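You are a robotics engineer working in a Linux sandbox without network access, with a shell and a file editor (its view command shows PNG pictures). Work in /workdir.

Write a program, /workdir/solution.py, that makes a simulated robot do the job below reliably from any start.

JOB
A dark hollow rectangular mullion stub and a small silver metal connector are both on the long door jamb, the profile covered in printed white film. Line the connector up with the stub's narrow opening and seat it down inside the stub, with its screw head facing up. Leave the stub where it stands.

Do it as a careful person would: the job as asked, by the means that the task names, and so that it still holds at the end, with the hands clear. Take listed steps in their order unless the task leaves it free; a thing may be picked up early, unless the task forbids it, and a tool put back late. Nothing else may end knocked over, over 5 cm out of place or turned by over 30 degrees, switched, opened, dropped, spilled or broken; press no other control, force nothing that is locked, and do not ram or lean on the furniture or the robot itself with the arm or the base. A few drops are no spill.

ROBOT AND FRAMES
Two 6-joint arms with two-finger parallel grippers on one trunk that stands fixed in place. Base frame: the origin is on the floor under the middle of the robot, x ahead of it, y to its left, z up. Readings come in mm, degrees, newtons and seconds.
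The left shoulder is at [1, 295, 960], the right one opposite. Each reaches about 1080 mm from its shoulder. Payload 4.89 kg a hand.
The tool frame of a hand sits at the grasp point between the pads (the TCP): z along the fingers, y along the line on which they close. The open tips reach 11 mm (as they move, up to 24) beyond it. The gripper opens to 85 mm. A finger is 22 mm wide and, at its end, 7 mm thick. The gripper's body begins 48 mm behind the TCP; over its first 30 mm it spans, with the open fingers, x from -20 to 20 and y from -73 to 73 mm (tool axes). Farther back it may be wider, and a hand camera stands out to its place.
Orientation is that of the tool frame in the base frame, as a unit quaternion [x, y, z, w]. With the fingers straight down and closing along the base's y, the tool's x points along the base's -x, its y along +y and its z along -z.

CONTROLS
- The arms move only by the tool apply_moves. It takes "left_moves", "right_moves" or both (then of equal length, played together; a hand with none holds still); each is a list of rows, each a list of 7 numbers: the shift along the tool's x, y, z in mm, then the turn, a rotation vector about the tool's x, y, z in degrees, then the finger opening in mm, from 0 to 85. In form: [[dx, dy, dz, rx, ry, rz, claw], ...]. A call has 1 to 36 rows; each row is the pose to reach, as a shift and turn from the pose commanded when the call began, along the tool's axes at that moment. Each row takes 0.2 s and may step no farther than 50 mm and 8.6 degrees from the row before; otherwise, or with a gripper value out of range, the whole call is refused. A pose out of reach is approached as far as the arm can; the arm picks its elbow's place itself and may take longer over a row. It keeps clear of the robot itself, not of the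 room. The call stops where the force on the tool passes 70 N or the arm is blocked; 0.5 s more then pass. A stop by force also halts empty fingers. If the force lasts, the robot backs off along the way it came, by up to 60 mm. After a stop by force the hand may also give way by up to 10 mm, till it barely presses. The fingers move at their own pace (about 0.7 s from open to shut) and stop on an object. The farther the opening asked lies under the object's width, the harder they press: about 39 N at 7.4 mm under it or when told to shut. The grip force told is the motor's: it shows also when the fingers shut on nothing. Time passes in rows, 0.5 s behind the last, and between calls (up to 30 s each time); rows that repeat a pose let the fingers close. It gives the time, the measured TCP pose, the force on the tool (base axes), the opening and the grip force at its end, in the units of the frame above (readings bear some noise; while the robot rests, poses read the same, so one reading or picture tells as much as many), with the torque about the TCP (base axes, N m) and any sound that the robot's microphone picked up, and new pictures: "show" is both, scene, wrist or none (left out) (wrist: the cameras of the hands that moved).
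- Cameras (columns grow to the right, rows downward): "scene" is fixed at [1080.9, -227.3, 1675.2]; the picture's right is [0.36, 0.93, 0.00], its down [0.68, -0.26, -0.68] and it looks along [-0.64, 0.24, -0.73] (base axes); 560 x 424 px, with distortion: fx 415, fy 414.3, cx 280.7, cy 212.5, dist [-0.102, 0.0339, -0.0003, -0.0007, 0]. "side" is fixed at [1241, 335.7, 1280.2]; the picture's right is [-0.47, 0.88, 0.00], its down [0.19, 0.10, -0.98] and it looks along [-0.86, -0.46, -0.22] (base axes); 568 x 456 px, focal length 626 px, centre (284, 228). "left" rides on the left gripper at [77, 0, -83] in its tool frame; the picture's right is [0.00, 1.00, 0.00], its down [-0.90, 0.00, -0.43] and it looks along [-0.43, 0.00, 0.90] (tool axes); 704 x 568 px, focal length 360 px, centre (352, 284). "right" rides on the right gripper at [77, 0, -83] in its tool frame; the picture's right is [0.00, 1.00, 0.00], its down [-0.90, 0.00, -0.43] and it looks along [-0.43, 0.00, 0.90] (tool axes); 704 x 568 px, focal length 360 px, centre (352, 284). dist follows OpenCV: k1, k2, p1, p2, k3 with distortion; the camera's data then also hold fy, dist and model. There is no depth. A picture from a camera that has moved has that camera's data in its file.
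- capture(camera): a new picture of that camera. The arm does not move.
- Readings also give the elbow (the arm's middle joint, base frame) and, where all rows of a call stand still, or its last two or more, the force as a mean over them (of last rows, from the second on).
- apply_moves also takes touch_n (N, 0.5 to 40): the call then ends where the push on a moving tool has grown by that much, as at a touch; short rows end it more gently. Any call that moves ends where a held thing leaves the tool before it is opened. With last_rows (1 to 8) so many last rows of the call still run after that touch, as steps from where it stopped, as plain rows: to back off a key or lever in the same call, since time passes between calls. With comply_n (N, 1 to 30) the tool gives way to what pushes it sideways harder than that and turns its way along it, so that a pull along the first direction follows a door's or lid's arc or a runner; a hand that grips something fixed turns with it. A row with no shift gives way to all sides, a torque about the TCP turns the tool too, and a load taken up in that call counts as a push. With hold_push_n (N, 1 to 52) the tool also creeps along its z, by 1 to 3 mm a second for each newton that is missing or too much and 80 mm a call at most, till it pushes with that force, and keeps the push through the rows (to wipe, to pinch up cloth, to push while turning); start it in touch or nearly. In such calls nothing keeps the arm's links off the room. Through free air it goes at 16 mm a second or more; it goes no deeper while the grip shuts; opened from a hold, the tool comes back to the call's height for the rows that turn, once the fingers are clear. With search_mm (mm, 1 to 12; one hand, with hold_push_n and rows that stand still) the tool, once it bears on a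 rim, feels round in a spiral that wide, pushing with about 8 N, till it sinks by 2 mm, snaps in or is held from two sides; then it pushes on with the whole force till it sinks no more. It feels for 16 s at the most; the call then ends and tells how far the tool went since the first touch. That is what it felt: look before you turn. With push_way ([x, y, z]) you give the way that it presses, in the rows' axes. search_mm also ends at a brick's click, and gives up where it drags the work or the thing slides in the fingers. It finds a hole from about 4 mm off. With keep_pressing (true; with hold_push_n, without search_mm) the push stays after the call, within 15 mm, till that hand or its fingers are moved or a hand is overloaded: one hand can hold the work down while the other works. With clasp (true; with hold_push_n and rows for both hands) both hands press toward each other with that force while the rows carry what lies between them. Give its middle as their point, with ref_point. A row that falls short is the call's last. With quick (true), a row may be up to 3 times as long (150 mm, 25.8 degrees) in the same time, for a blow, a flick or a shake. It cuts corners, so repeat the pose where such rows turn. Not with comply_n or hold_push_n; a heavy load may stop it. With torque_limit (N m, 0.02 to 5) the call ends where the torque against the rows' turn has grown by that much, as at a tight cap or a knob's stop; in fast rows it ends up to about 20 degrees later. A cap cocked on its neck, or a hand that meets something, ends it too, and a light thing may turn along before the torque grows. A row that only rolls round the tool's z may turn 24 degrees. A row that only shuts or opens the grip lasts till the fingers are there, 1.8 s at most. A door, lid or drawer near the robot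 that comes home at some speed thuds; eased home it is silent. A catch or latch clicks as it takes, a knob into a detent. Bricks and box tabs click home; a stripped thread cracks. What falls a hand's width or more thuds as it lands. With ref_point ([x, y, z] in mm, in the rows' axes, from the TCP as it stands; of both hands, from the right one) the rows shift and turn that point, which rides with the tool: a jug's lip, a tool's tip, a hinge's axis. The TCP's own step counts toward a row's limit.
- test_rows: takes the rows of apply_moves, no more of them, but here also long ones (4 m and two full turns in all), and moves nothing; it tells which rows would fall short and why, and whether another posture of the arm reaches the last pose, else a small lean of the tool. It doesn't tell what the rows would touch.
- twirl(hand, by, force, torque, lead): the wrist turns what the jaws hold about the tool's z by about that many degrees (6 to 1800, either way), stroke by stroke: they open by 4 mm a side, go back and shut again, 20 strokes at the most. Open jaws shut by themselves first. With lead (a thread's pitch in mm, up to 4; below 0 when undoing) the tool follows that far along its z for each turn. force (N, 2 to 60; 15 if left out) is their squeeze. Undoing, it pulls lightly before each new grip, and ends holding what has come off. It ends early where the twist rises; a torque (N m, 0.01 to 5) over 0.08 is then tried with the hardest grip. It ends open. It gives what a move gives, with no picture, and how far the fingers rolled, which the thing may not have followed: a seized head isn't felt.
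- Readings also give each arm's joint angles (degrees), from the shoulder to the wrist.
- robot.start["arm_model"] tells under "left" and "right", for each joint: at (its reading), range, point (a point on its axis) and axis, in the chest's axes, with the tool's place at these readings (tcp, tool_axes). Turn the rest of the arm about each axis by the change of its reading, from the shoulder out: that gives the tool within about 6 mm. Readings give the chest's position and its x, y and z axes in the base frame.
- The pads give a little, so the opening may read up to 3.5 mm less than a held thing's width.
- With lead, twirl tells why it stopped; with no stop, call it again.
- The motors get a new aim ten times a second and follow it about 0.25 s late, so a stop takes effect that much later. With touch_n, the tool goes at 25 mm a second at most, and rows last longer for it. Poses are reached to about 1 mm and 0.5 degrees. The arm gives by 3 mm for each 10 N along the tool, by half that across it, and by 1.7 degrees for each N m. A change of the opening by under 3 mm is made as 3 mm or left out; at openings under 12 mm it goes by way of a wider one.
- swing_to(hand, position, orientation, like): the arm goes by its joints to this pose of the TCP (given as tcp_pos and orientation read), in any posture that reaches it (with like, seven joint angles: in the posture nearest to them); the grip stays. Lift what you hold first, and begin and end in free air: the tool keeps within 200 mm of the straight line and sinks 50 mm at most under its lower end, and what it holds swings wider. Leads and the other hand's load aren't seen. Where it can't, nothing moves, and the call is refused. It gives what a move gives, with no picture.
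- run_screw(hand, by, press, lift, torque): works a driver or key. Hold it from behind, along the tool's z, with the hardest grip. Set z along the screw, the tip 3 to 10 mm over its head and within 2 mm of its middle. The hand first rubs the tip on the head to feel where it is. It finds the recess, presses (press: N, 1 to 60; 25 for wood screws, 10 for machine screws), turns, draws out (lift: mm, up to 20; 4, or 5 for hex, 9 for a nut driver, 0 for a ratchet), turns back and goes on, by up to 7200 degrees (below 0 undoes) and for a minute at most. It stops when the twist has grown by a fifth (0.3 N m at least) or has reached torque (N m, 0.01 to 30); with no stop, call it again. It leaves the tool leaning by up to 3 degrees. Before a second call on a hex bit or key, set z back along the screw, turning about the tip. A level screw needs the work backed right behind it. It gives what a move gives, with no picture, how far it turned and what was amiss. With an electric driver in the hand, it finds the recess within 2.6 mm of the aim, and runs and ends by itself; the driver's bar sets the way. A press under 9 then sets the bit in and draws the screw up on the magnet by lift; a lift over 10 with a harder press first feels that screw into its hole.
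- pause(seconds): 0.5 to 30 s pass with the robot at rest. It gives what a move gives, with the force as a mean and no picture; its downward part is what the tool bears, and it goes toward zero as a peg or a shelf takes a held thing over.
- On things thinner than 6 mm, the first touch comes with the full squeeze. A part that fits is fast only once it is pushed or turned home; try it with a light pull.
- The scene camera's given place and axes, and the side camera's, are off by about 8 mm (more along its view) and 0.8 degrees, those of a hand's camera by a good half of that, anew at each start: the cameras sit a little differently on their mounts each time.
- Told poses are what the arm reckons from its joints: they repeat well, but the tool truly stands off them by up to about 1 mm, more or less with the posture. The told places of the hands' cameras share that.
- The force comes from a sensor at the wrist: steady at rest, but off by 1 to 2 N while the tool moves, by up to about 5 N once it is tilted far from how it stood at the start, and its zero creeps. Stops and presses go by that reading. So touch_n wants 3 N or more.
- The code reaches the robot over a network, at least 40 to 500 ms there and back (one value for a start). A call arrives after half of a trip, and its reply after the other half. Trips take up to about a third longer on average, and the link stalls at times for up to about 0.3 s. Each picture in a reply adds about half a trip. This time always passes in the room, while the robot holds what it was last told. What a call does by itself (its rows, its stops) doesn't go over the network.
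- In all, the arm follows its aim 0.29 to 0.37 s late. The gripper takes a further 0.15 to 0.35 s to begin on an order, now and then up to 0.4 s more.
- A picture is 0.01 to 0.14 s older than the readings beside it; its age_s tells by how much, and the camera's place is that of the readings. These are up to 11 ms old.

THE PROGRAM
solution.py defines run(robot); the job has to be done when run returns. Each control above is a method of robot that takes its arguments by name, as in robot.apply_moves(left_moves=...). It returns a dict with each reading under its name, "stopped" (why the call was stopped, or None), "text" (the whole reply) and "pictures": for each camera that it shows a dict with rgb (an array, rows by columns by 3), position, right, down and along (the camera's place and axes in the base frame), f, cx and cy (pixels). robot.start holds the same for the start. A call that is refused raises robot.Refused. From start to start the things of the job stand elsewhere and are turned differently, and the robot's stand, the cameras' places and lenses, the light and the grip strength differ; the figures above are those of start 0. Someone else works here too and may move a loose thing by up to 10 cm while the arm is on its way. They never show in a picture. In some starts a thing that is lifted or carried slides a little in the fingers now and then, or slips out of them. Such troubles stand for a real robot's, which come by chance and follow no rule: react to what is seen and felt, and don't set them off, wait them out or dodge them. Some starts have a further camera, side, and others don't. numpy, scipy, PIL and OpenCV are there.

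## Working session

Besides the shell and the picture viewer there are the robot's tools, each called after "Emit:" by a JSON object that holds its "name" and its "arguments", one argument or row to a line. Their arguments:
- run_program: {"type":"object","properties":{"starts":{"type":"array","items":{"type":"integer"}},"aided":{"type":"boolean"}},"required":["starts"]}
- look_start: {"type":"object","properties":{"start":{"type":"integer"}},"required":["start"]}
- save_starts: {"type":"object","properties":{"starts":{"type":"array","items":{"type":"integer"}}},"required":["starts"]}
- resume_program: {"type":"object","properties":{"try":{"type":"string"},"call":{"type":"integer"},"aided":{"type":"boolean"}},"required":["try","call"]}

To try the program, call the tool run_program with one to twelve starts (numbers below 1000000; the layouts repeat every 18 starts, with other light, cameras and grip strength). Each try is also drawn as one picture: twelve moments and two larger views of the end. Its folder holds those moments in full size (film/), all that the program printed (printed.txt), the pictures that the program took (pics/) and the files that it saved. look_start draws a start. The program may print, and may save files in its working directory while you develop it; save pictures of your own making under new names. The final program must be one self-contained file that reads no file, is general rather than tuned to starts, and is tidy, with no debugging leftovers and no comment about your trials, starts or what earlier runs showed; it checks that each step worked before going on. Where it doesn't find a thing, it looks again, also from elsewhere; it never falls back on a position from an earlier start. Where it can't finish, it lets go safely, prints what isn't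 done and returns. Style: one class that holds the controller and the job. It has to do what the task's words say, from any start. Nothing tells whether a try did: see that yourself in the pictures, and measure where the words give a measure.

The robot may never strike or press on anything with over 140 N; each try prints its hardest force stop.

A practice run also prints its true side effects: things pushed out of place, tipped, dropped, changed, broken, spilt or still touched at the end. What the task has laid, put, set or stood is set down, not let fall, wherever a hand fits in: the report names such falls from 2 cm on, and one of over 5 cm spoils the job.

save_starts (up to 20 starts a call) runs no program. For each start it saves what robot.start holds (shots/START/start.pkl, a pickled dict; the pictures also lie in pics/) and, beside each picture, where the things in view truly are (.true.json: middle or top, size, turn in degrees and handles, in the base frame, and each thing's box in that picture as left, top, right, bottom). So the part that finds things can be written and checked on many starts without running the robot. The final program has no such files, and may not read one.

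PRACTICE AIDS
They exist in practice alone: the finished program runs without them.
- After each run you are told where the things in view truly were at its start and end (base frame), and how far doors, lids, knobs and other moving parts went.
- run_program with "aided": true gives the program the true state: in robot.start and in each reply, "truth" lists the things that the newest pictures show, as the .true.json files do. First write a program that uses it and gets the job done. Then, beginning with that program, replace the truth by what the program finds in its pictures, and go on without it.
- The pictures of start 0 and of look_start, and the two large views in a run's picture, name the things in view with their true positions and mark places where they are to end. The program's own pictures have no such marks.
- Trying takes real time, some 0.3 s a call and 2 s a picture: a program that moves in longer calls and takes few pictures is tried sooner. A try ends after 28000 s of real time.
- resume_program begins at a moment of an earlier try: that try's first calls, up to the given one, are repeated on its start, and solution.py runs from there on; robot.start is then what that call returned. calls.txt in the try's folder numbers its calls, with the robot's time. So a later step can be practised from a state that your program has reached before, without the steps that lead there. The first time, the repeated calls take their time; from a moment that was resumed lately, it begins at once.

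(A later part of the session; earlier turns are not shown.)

View /workdir/v/all_scene.png

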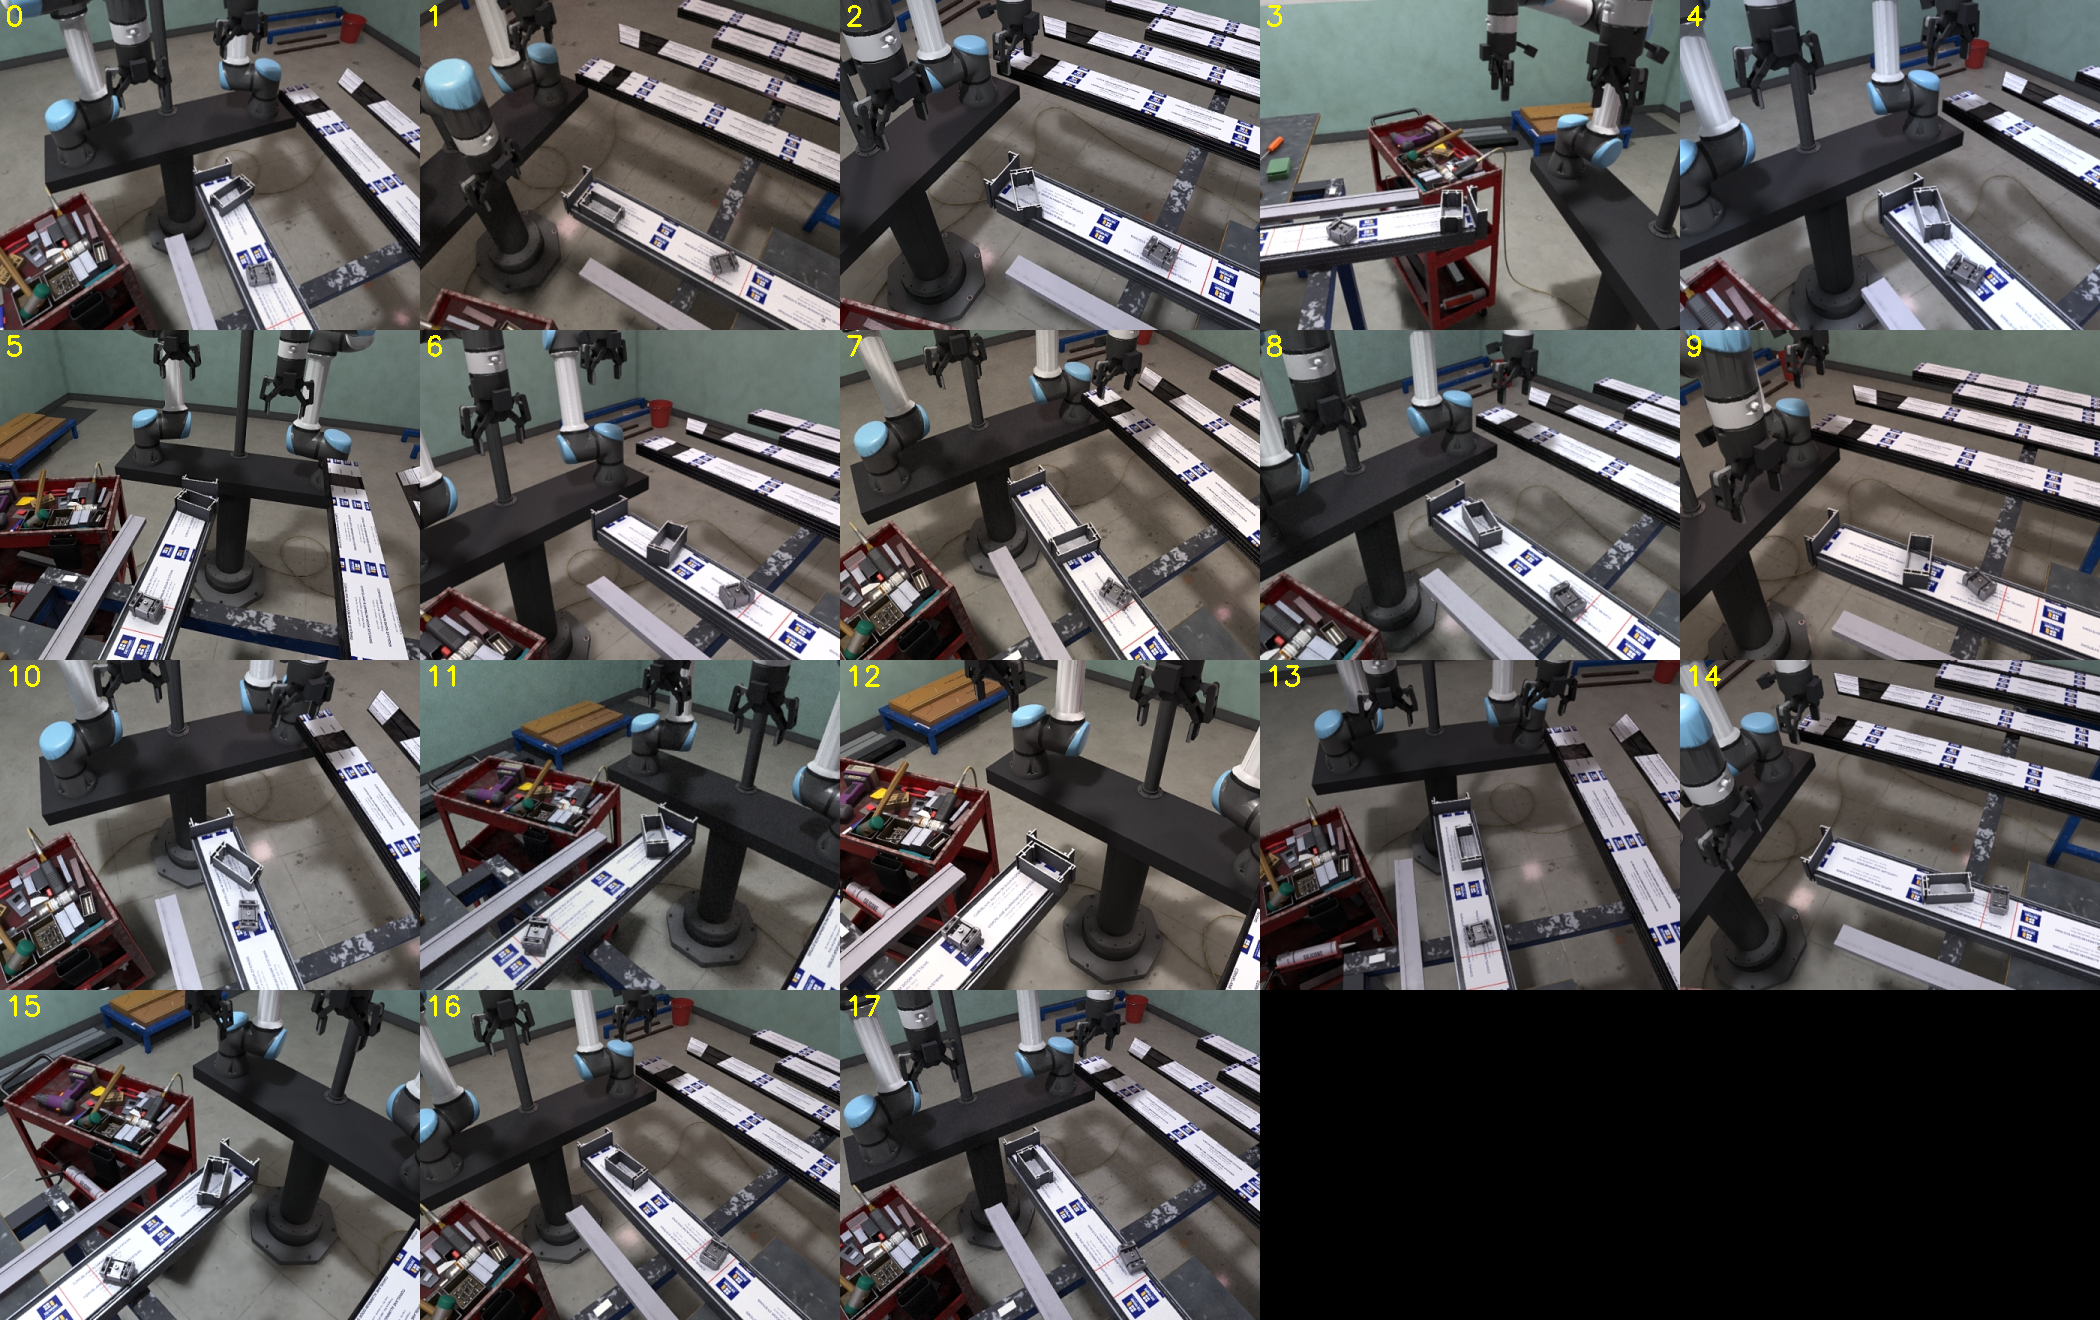

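```bash
cd /workdir; cat > solution.py <<'EOF'
import pickle
import numpy as np
from scipy.spatial.transform import Rotation as Rot

CAM = np.array([77., 0, -83])
CAMZ = np.array([-0.43, 0, 0.9028])

def tool_rot(yaw, pitch=0.):
    return (Rot.from_euler('z', yaw, degrees=True) * Rot.from_euler('y', 180 - pitch, degrees=True)).as_matrix()

class X:
    def __init__(s, robot):
        s.r = robot; s.last = robot.start; s.log = []
    def pose(s, h):
        return np.array(s.last[h + '_tcp_pos']), Rot.from_quat(s.last[h + '_orientation']).as_matrix()
    def move(s, h, p, R, w=85, **kw):
        for _ in range(4):
            p0, R0 = s.pose(h)
            d = R0.T @ (np.array(p) - p0); rv = Rot.from_matrix(R0.T @ R).as_rotvec(degrees=True)
            n = int(max(1, np.ceil(np.linalg.norm(d) / 35), np.ceil(np.linalg.norm(rv) / 7)))
            rows = [[*(d * k / n), *(rv * k / n), w] for k in range(1, n + 1)]
            s.last = s.r.apply_moves(**{h + '_moves': [[float(v) for v in r] for r in rows[:36]]}, **kw)
            if n <= 36: break
        print(h, np.round(p), s.last[h + '_tcp_pos'], s.last['stopped'], s.last[h + '_joint angles'])
    def snap(s, h, tag):
        s.last = s.r.capture(camera=h)
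        s.log.append((tag, h, s.last))
    def look(s, h, target, dist, yaw, pitch, tag, w=85):
        R = tool_rot(yaw, pitch)
        p = np.array(target) - R @ CAMZ * dist - R @ CAM
        s.move(h, p, R, w); s.snap(h, tag)

def run(robot):
    x = X(robot)
    th = {t['name']: t for t in robot.start['truth']} if isinstance(robot.start['truth'], list) else robot.start['truth']
    print(th)
    c = th['mullion connector']; st = th['short mullion stub']
    x.move('left', [350, 350, 1300], tool_rot(0))
    h = 'right'
    for name, t, z in (('stub', st, 1020), ('conn', c, 1005)):
        tg = [t['centre'][0], t['centre'][1], z]
        y0 = (t['yaw'] + 45) % 90 - 45
        for yaw, pitch, dist in ((y0, -25.5, 170), (y0, -25.5, 135), (y0, 0, 150), (y0, 20, 170), (y0 + 45, 20, 170), (y0 + 90, 20, 170), (y0 + 90, 0, 150), (y0 + 90, -25.5, 135)):
            x.look(h, tg, dist, yaw, pitch, name)
        x.move(h, [650, 0, 1150], tool_rot(0))
    for w in (85, 70, 62, 42, 0):
        x.move(h, [650, 0, 1150], tool_rot(0), w)
        x.move(h, [650, 0, 1150], tool_rot(0), w)
        x.snap(h, 'w%d' % w)
        x.snap('side', 'w%d' % w)
    print(x.last['text'])
    pickle.dump(x.log, open('log.pkl', 'wb'))
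EOF
```

```text
(no output)
```

Emit:
{"name": "run_program", "arguments": {
  "starts": [4],
  "aided": true
}}

```text
start 4: the program crashed; ended at 6 s after 3 calls; force stops 0; side effects: none; picture: runs/002_start4/film.png
truly, at the start (base frame, mm): mullion connector middle [736.0, -28.0, 990.0], turned 17.0 degrees; short mullion stub bore top [591.0, 9.0, 975.0], turned 154.0 degrees; short mullion stub middle [587.0, 11.0, 997.0], turned 154.0 degrees; jamb end channel middle [524.0, -2.0, 959.0], slid to 7.0 (shut 0.0, open 20.0); first connector far cheek middle [730.0, -10.0, 992.0], slid to 3.2 (shut 0.0, open 3.0); first connector screw middle [736.0, -28.0, 1004.0], turned to 1800.0 degrees (shut 0.0, open 1800.0); first connector near cheek middle [742.0, -46.0, 992.0], slid to 3.2 (shut 0.0, open 3.0)
truly, at the end (base frame, mm): mullion connector middle [736.0, -28.0, 990.0], turned 17.0 degrees; short mullion stub bore top [591.0, 9.0, 975.0], turned 154.0 degrees; short mullion stub middle [587.0, 11.0, 997.0], turned 154.0 degrees; first connector screw middle [736.0, -28.0, 1004.0], turned to 1800.0 degrees (shut 0.0, open 1800.0); first connector far cheek middle [730.0, -10.0, 992.0], slid to 3.2 (shut 0.0, open 3.0); jamb end channel middle [524.0, -2.0, 959.0], slid to 7.0 (shut 0.0, open 20.0); first connector near cheek middle [742.0, -46.0, 992.0], slid to 3.2 (shut 0.0, open 3.0)
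truly, parts that move: jamb end channel slides from 0 (shut) to 20 (open) mm: 7 at the start, 7 to 7 on the way, 7 at the end; first connector far cheek slides from 0 (shut) to 3 (open) mm: 3.2 at the start, 3.2 to 3.2 on the way, 3.2 at the end; first connector screw turns from 0 (shut) to 1800 (open) degrees: 1800 at the start, 1800 to 1800 on the way, 1800 at the end; first connector near cheek slides from 0 (shut) to 3 (open) mm: 3.2 at the start, 3.2 to 3.2 on the way, 3.2 at the end
{'mullion connector': {'name': 'mullion connector', 'centre': [736.0, -28.0, 990.0], 'size': [62.0, 42.0, 30.0], 'yaw': 17.0, 'tilt': 0, 'foot_top_z': [975.0, 1005.0]}, 'short mullion stub bore': {'name': 'short mullion stub bore', 'top': [591.0, 9.0, 975.0], 'size': [94.0, 48.0], 'yaw': 154.0}, 'short mullion stub': {'name': 'short mullion stub', 'centre': [587.0, 11.0, 997.0], 'size': [116.0, 54.0, 45.0], 'yaw': 154.0, 'tilt': 0, 'foot_top_z': [975.0, 1020.0]}, 'jamb end channel': {'name': 'jamb end channel', 'centre': [524.0, -2.0, 959.0], 'moves': 'slides', 'axis': [-1.0, 0.0, 0.0], 'now': 7.0, 'shut_open': [0.0, 20.0]}, 'first connector far cheek': {'name': 'first connector far cheek', 'centre': [730.0, -10.0, 992.0], 'moves': 'slides', 'axis': [0.3, -0.95, 0.0], 'now': 3.2, 'shut_open': [0.0, 3.0]}, 'first connector screw': {'name': 'first connector screw', 'centre': [736.0, -28.0, 1004.0], 'moves': 'turns', 'axis': [0.0, 0.0, 1.0], 'pivot': [736.0, -28.0, 1005.0], 'now': 1800.0, 'shut_open': [0.0, 1800.0]}, 'first connector near cheek': {'name': 'first connector near cheek', 'centre': [742.0, -46.0, 992.0], 'moves': 'slides', 'axis': [-0.3, 0.95, 0.0], 'now': 3.2, 'shut_open': [0.0, 3.0]}}
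left [ 350  350 1300] [349.3, 350.1, 1299.9] None [-13.2, -24.3, 0.0, 84.5, 60.3, 90.0, -13.1]
right [ 617.   -4. 1082.] [616.8, -3.3, 1081.8] None [19.5, 36.4, 0.0, 49.2, 67.0, 72.4, 42.6]
Traceback (most recent call last):
  File "solution.py", line 44, in run
    x.look(h, tg, dist, yaw, pitch, name)
    ~~~~~~^^^^^^^^^^^^^^^^^^^^^^^^^^^^^^^
  File "solution.py", line 31, in look
    s.move(h, p, R, w); s.snap(h, tag)
    ~~~~~~^^^^^^^^^^^^
  File "solution.py", line 18, in move
    p0, R0 = s.pose(h)
             ~~~~~~^^^
  File "solution.py", line 15, in pose
    return np.array(s.last[h + '_tcp_pos']), Rot.from_quat(s.last[h + '_orientation']).as_matrix()
                    ~~~~~~^^^^^^^^^^^^^^^^
KeyError: 'right_tcp_pos'
```

```bash
cd /workdir; sed -i 's/s.last = s.r.capture(camera=h)/c = s.r.capture(camera=h); print(list(c.keys()), c["text"][:200]); s.last = {**s.last, **c}/' solution.py
```

```text
(no output)
```

Emit:
{"name": "run_program", "arguments": {
  "starts": [4],
  "aided": true
}}

```text
start 4: the program ran to its end; ended at 71 s after 55 calls; force stops 0; side effects: none; picture: runs/003_start4/film.png
truly, at the start (base frame, mm): mullion connector middle [736.0, -28.0, 990.0], turned 17.0 degrees; short mullion stub bore top [591.0, 9.0, 975.0], turned 154.0 degrees; short mullion stub middle [587.0, 11.0, 997.0], turned 154.0 degrees; jamb end channel middle [524.0, -2.0, 959.0], slid to 7.0 (shut 0.0, open 20.0); first connector far cheek middle [730.0, -10.0, 992.0], slid to 3.2 (shut 0.0, open 3.0); first connector screw middle [736.0, -28.0, 1004.0], turned to 1800.0 degrees (shut 0.0, open 1800.0); first connector near cheek middle [742.0, -46.0, 992.0], slid to 3.2 (shut 0.0, open 3.0)
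truly, at the end (base frame, mm): mullion connector middle [736.0, -28.0, 990.0], turned 17.0 degrees; short mullion stub bore top [591.0, 9.0, 975.0], turned 154.0 degrees; short mullion stub middle [587.0, 11.0, 997.0], turned 154.0 degrees; first connector screw middle [736.0, -28.0, 1004.0], turned to 1800.0 degrees (shut 0.0, open 1800.0); first connector far cheek middle [730.0, -10.0, 992.0], slid to 3.2 (shut 0.0, open 3.0); first connector near cheek middle [742.0, -46.0, 992.0], slid to 3.2 (shut 0.0, open 3.0); jamb end channel middle [524.0, -2.0, 959.0], slid to 7.0 (shut 0.0, open 20.0); white wedge middle [890.0, -250.0, 935.0], turned -90.0 degrees
truly, parts that move: jamb end channel slides from 0 (shut) to 20 (open) mm: 7 at the start, 7 to 7 on the way, 7 at the end; first connector far cheek slides from 0 (shut) to 3 (open) mm: 3.2 at the start, 3.2 to 3.2 on the way, 3.2 at the end; first connector screw turns from 0 (shut) to 1800 (open) degrees: 1800 at the start, 1800 to 1800 on the way, 1800 at the end; first connector near cheek slides from 0 (shut) to 3 (open) mm: 3.2 at the start, 3.2 to 3.2 on the way, 3.2 at the end; first connector screw shank slides from 0 (shut) to 4 (open) mm: 4 at the start, 4 to 4 on the way, 4 at the end
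res'] taken
right [ 748.  -24. 1057.] [746.7, -23.5, 1058.0] None [20.2, 43.4, 0.0, 41.9, 85.0, 89.8, 3.1]
['stopped', 'text', 'taken', 'truth', 'pictures'] taken
right [ 716.  -34. 1073.] [716.7, -34.5, 1072.7] None [20.8, 26.4, 0.0, 74.6, 121.0, 91.5, 3.4]
['stopped', 'text', 'taken', 'truth', 'pictures'] taken
right [ 726.  -46. 1073.] [726.5, -45.3, 1072.7] None [14.6, 27.8, 0.0, 70.9, 112.7, 75.5, -45.6]
['stopped', 'text', 'taken', 'truth', 'pictures'] taken
right [ 742.  -48. 1073.] [741.8, -48.0, 1072.4] None [12.4, 37.8, 0.0, 51.1, 87.2, 69.9, -95.0]
['stopped', 'text', 'taken', 'truth', 'pictures'] taken
right [ 732.  -16. 1057.] [732.7, -16.7, 1057.7] None [21.1, 41.5, 0.0, 45.3, 86.7, 89.9, -85.5]
['stopped', 'text', 'taken', 'truth', 'pictures'] taken
right [ 726.    4. 1032.] [726.3, 4.4, 1031.9] None [30.2, 49.1, 0.0, 37.6, 80.8, 114.9, -75.5]
['stopped', 'text', 'taken', 'truth', 'pictures'] taken
right [ 650    0 1150] [649.7, 0.7, 1149.6] None [24.8, 32.5, 0.0, 46.7, 78.9, 89.9, 24.8]
right [ 650    0 1150] [650.6, -0.1, 1149.6] None [24.7, 32.5, 0.0, 46.7, 78.9, 89.9, 24.6]
right [ 650    0 1150] [649.6, 0.4, 1150.6] None [24.9, 31.8, 0.0, 47.7, 80.1, 90.2, 24.8]
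['stopped', 'text', 'taken', 'truth', 'pictures'] taken
['stopped', 'text', 'taken', 'truth', 'pictures'] taken
right [ 650    0 1150] [650.5, -0.7, 1149.9] None [24.7, 32.4, 0.0, 46.8, 79.0, 90.0, 24.6]
right [ 650    0 1150] [649.5, 0.1, 1149.8] None [24.7, 31.9, 0.0, 47.7, 79.9, 89.8, 25.1]
['stopped', 'text', 'taken', 'truth', 'pictures'] taken
['stopped', 'text', 'taken', 'truth', 'pictures'] taken
right [ 650    0 1150] [650.2, 0.6, 1149.8] None [25.0, 32.3, 0.0, 47.0, 79.4, 90.5, 24.9]
right [ 650    0 1150] [649.9, -0.4, 1151.0] None [24.8, 32.3, 0.0, 46.7, 78.9, 90.0, 24.7]
['stopped', 'text', 'taken', 'truth', 'pictures'] taken
['stopped', 'text', 'taken', 'truth', 'pictures'] taken
right [ 650    0 1150] [649.7, -0.1, 1149.5] None [24.7, 31.9, 0.0, 47.7, 79.9, 89.8, 24.6]
right [ 650    0 1150] [649.9, -0.3, 1150.5] None [24.8, 32.4, 0.0, 46.8, 78.9, 90.0, 25.2]
['stopped', 'text', 'taken', 'truth', 'pictures'] taken
['stopped', 'text', 'taken', 'truth', 'pictures'] taken
right [ 650    0 1150] [650.4, 0.7, 1149.3] None [24.8, 32.1, 0.0, 47.5, 79.8, 89.8, 24.5]
right [ 650    0 1150] [649.8, -0.1, 1150.2] None [24.8, 32.4, 0.0, 46.8, 78.9, 90.0, 24.5]
['stopped', 'text', 'taken', 'truth', 'pictures'] taken
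['stopped', 'text', 'taken', 'truth', 'pictures'] taken
taken
```

```bash
cd /workdir; ls runs/003_start4 runs/003_start4/pics | head -80; cat runs/003_start4/calls.txt | head -10; python3 -c "
import pickle,cv2,numpy as np
L=pickle.load(open('runs/003_start4/log.pkl','rb'))
ims=[l[2]['pictures'][l[1]]['rgb'][:,:,::-1] for l in L[:16]]
cv2.imwrite('v/a.png',np.vstack([np.hstack(ims[0:2]),np.hstack(ims[2:4])]))
cv2.imwrite('v/b.png',np.vstack([np.hstack(ims[8:10]),np.hstack(ims[10:12])]))
"
```

```text
runs/003_start4:
calls.txt
film
film.png
log.pkl
pics
printed.txt
solution.py

runs/003_start4/pics:
000_left.json
000_left.png
000_right.json
000_right.png
000_scene.json
000_scene.png
000_side.json
000_side.png
004_right.json
004_right.png
006_right.json
006_right.png
008_right.json
008_right.png
011_right.json
011_right.png
013_right.json
013_right.png
016_right.json
016_right.png
018_right.json
018_right.png
020_right.json
020_right.png
024_right.json
024_right.png
027_right.json
027_right.png
029_right.json
029_right.png
032_right.json
032_right.png
034_right.json
034_right.png
037_right.json
037_right.png
039_right.json
039_right.png
041_right.json
041_right.png
046_right.json
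046_right.png
047_side.json
047_side.png
051_right.json
051_right.png
052_side.json
052_side.png
056_right.json
056_right.png
057_side.json
057_side.png
060_right.json
060_right.png
061_side.json
061_side.png
065_right.json
065_right.png
066_side.json
066_side.png
1 2.4 s apply_moves
2 5.4 s apply_moves
3 5.8 s capture
4 7.3 s apply_moves
5 7.7 s capture
6 9.8 s apply_moves
7 10.2 s capture
8 12.0 s apply_moves
9 12.4 s capture
10 14.9 s apply_moves
```

View /workdir/v/a.png

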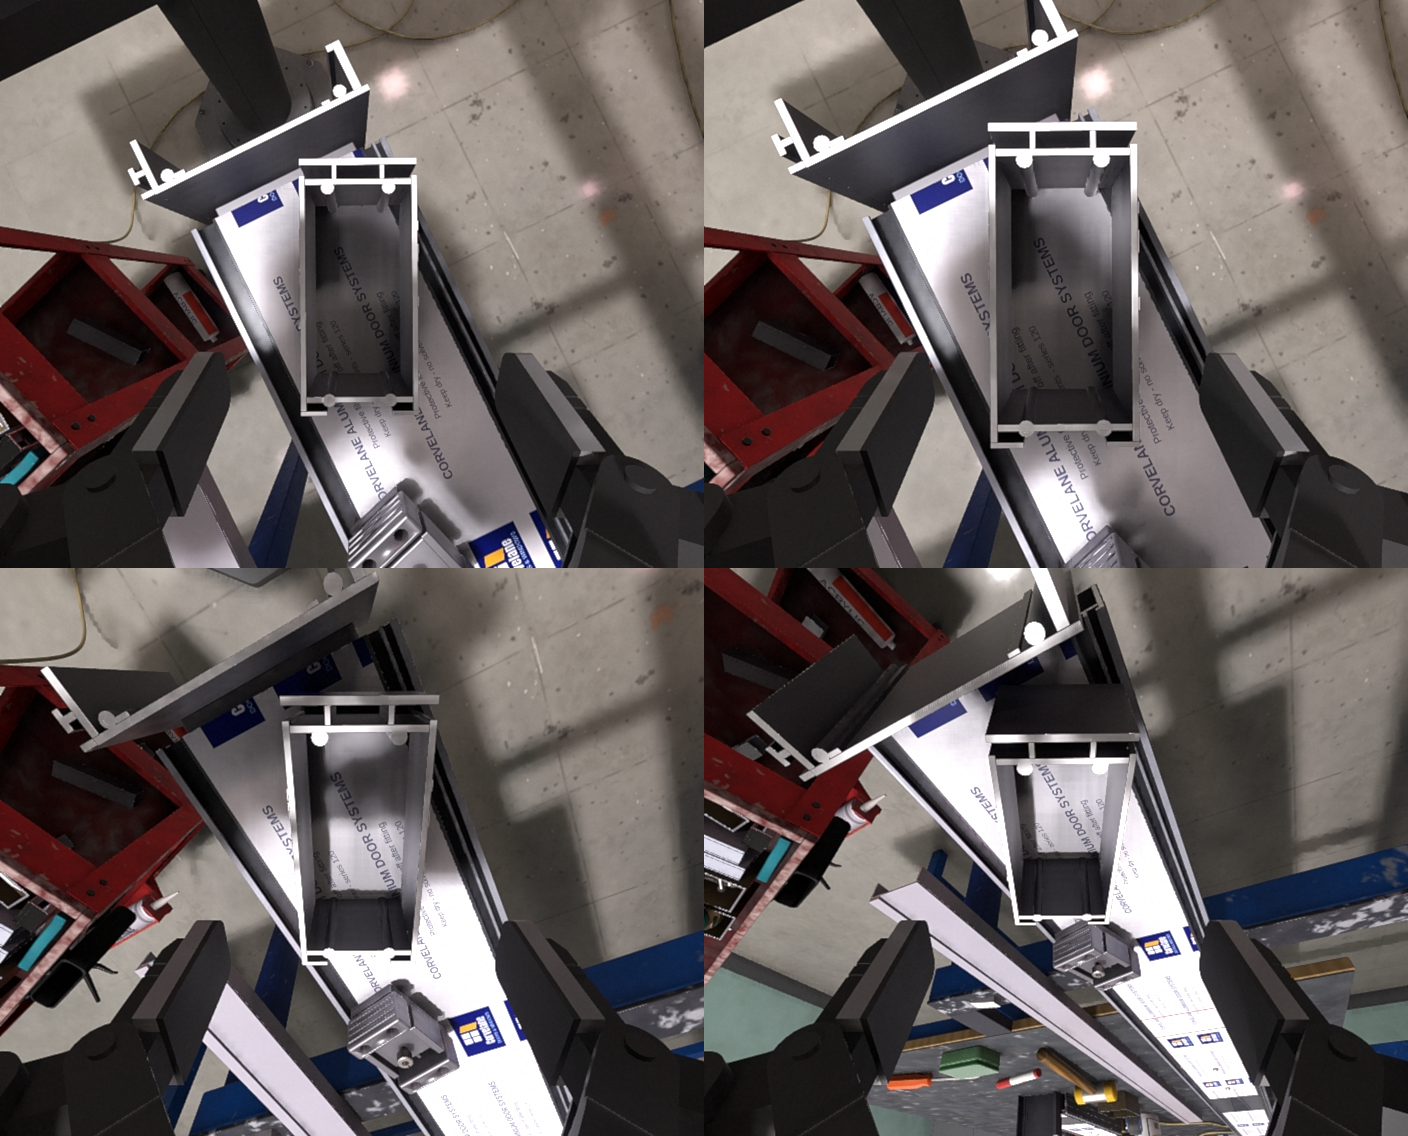

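View /workdir/v/b.png

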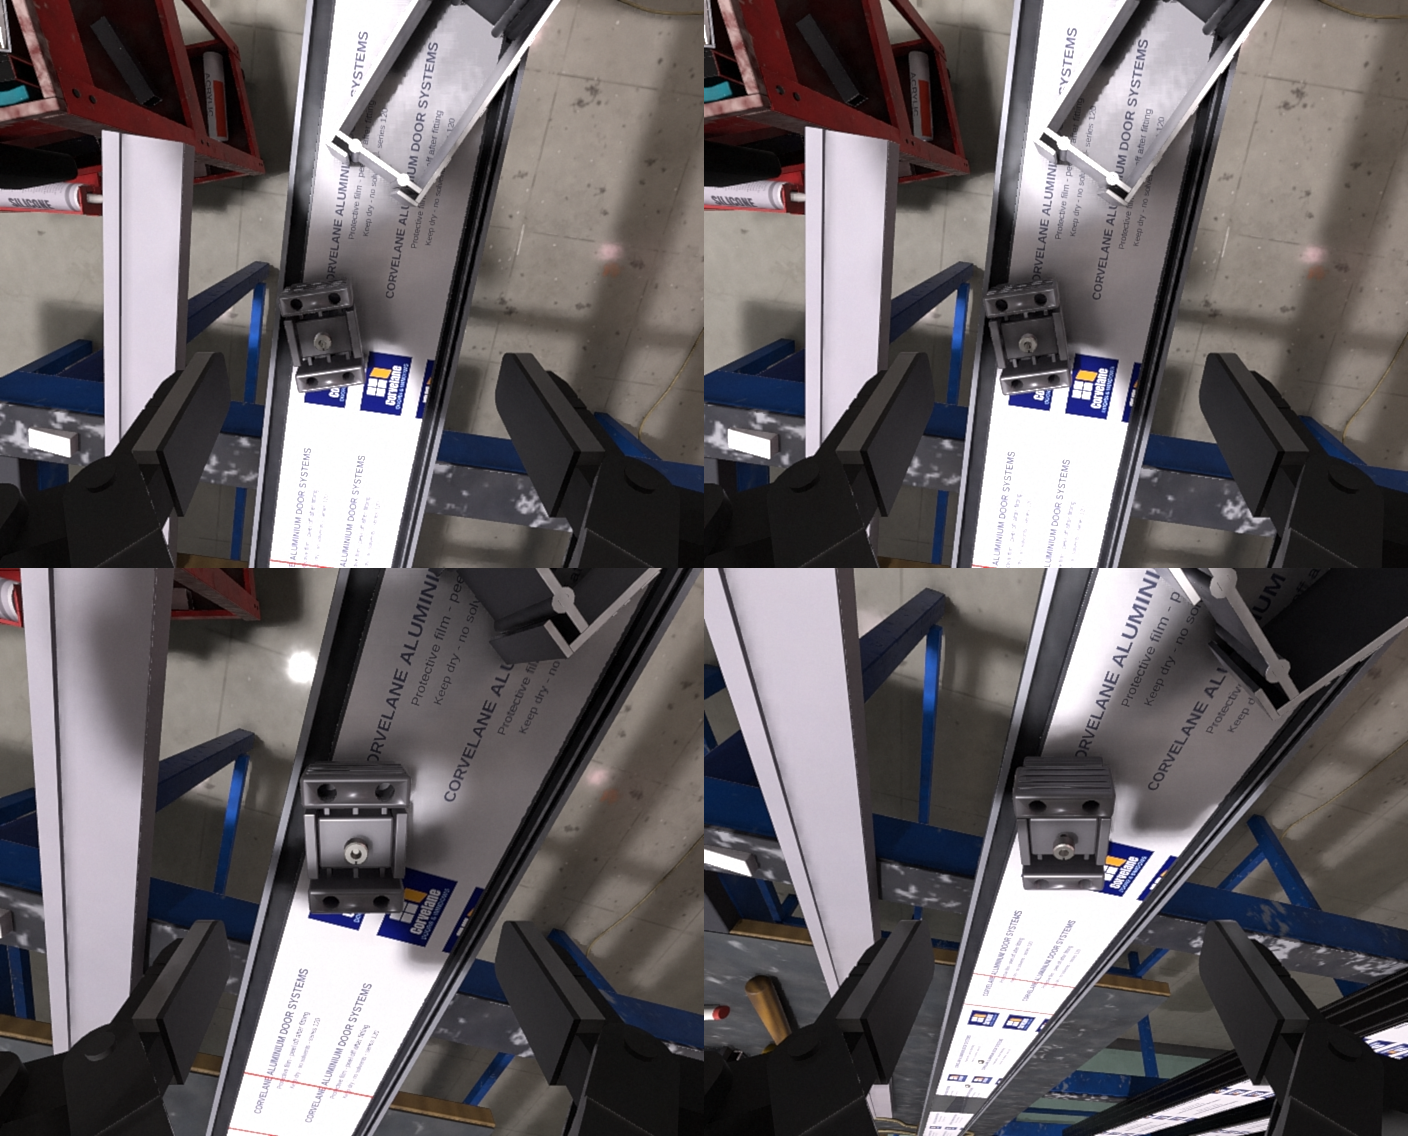

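```bash
cd /workdir; cat > dev.py <<'EOF'
import pickle,cv2,numpy as np,json,glob
def camR(p): return np.array([p['right'],p['down'],p['along']],float)
def proj(p,X):
    c=(np.asarray(X,float)-p['position'])@camR(p).T
    return np.stack([p['f']*c[...,0]/c[...,2]+p['cx'],p['f']*c[...,1]/c[...,2]+p['cy']],-1)
def rect(p,c,yaw,z,hx,hy,s):
    u=np.arange(-hx,hx,1/s); v=np.arange(-hy,hy,1/s)
    U,V=np.meshgrid(u,v); a=np.radians(yaw)
    X=np.stack([c[0]+U*np.cos(a)+V*np.sin(a),c[1]+U*np.sin(a)-V*np.cos(a),np.full_like(U,z)],-1)
    q=proj(p,X).astype(np.float32)
    return cv2.remap(p['rgb'][:,:,::-1].copy(),q[...,0],q[...,1],cv2.INTER_CUBIC)
def grid(im,hx,hy,s,step=10):
    im=im.copy()
    for x in range(-int(hx)//step*step,int(hx)+1,step):
        X=int((x+hx)*s); cv2.line(im,(X,0),(X,8),(0,255,255),1); cv2.putText(im,str(x),(X-8,20),0,0.35,(0,255,255),1)
        for y in range(-int(hy)//step*step,int(hy)+1,step):
            cv2.circle(im,(X,int((y+hy)*s)),1,(0,0,255),-1)
    for y in range(-int(hy)//step*step,int(hy)+1,step):
        Y=int((y+hy)*s); cv2.putText(im,str(-y),(2,Y+4),0,0.35,(0,255,255),1)
    return im
def tile(ims,n):
    ims=list(ims)
    while len(ims)%n: ims.append(ims[0]*0)
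    return np.vstack([np.hstack(ims[k:k+n]) for k in range(0,len(ims),n)])
EOF
python3 -c "
from dev import *
L=pickle.load(open('runs/003_start4/log.pkl','rb'))
P=[l[2]['pictures'][l[1]] for l in L]
cv2.imwrite('v/a.png',tile([grid(rect(P[i],(591,9),154,1020,70,38,7),70,38,7) for i in (1,2,6,7)],2))
cv2.imwrite('v/b.png',tile([grid(rect(P[i],(736,-28),17,1005,45,38,7),45,38,7) for i in (10,11,12,13,14,15)],3))
"
```

```text
(no output)
```

View /workdir/v/a.png

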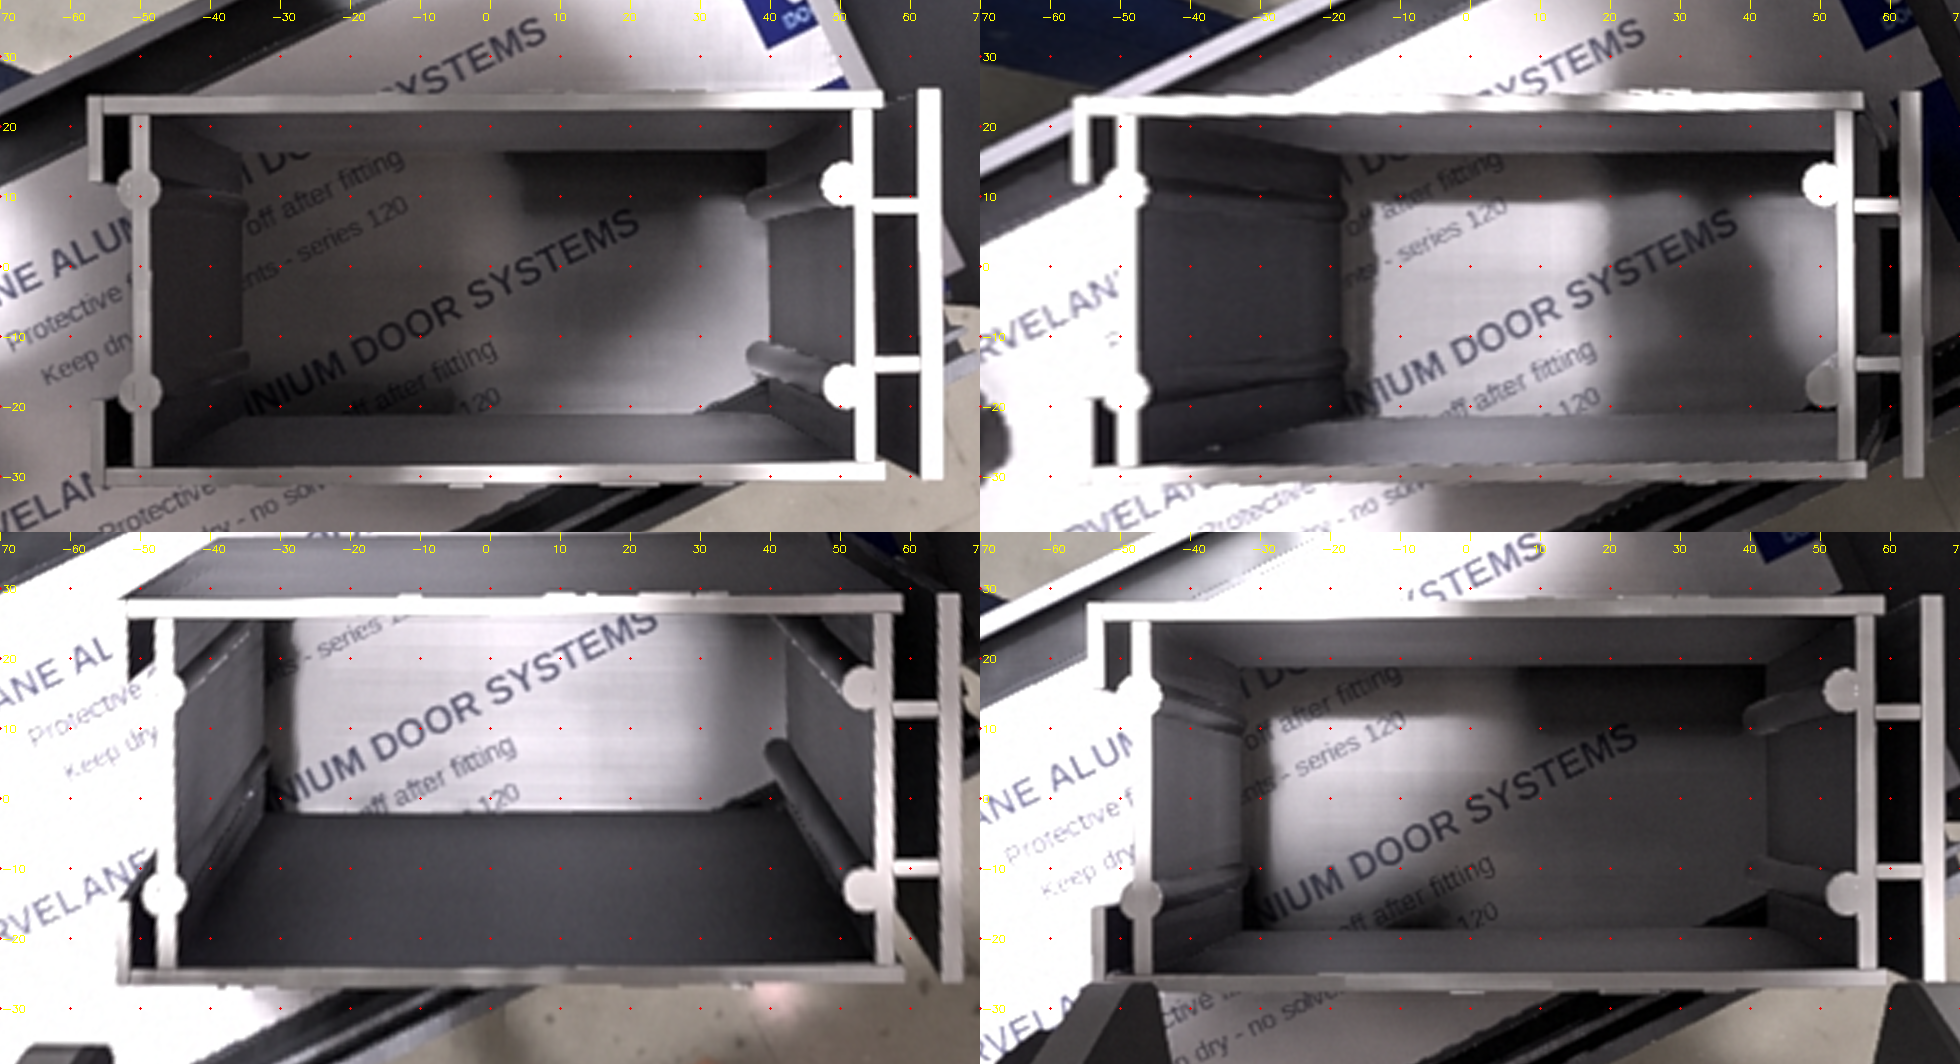

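View /workdir/v/b.png

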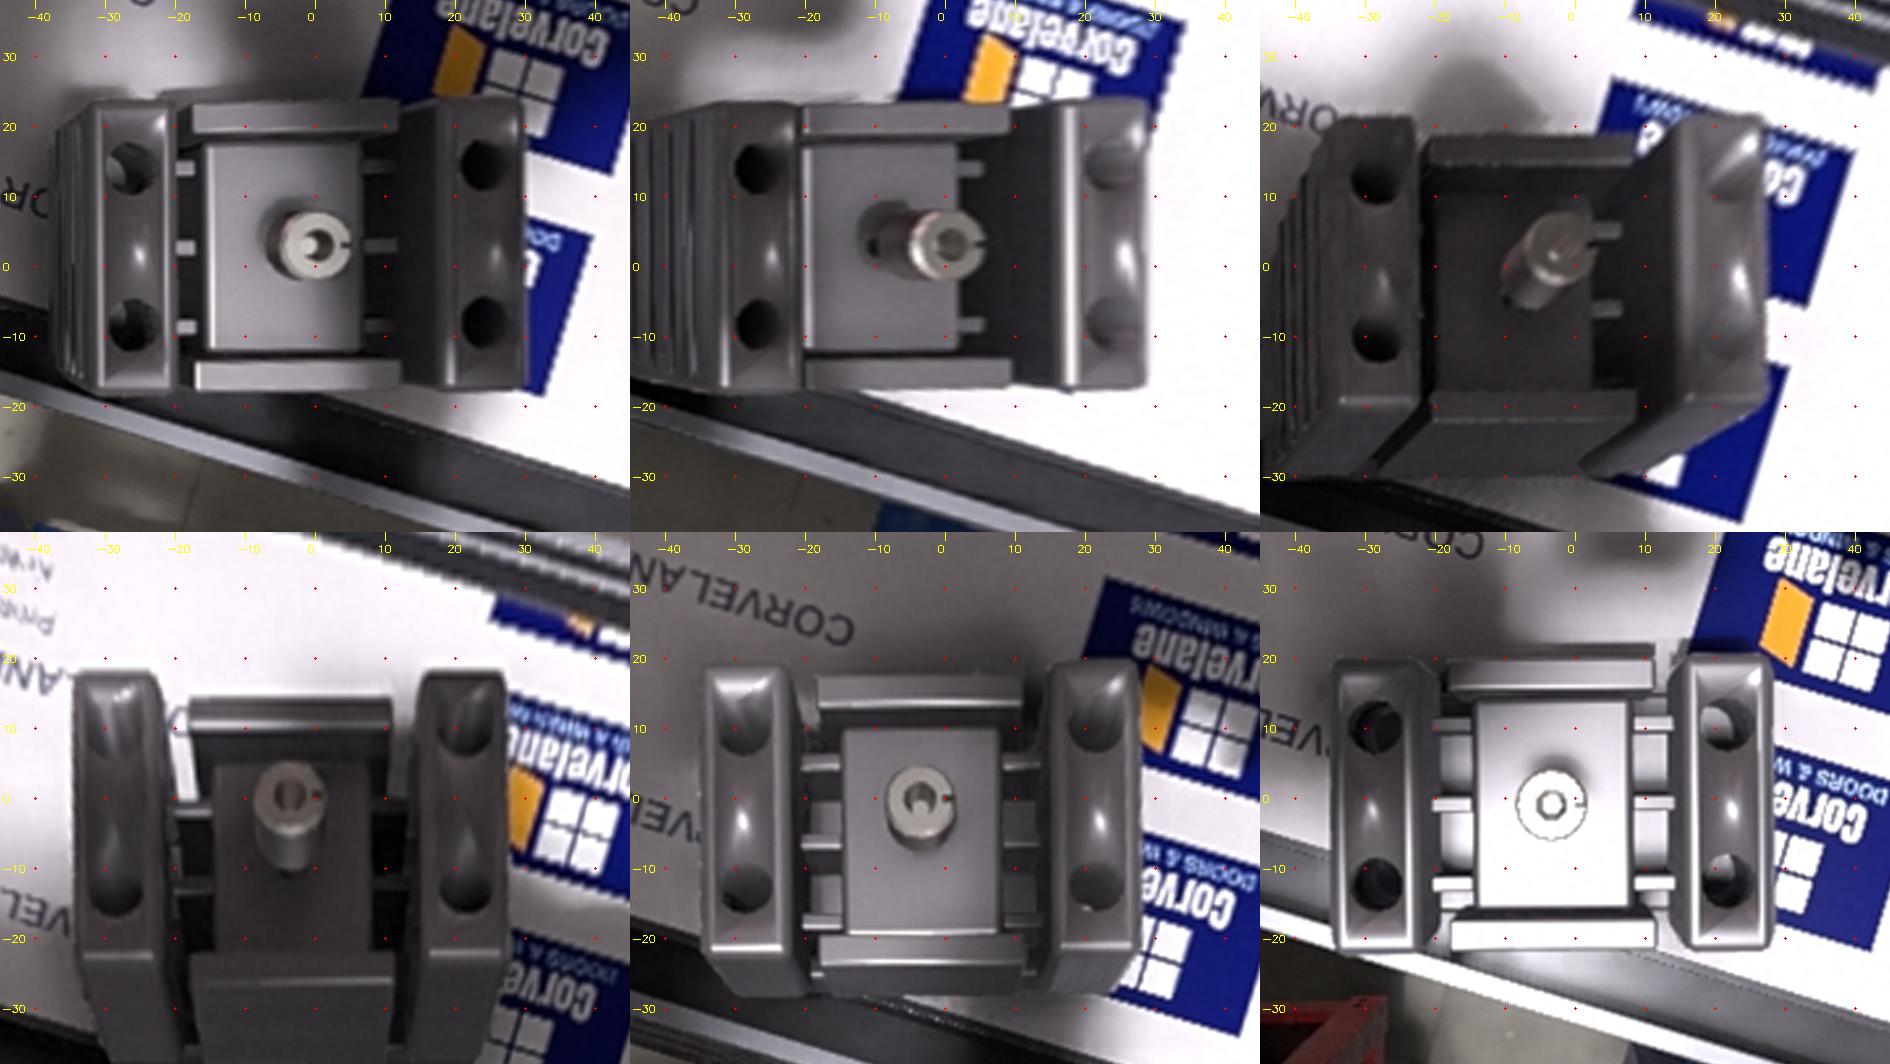

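```bash
cd /workdir; python3 -c "
from dev import *
L=pickle.load(open('runs/003_start4/log.pkl','rb'))
P=[l[2]['pictures'][l[1]] for l in L]
ims=[]
for i in (17,19,21,25):
    q=proj(P[i],[650,0,1180]).astype(int)
    im=P[i]['rgb'][max(0,q[1]-80):q[1]+80,q[0]-80:q[0]+80,::-1]
    im=(255*(im/255.)**0.6).astype(np.uint8)
    ims.append(cv2.resize(im,(480,480),interpolation=cv2.INTER_CUBIC))
for i in (16,18,20,24):
    im=P[i]['rgb'][:,:,::-1]
    im=(255*(im/255.)**0.6).astype(np.uint8)
    ims.append(cv2.resize(im[88:,112:592],(480,480),interpolation=cv2.INTER_CUBIC))
cv2.imwrite('v/a.png',tile(ims,4))
"
```

```text
(no output)
```

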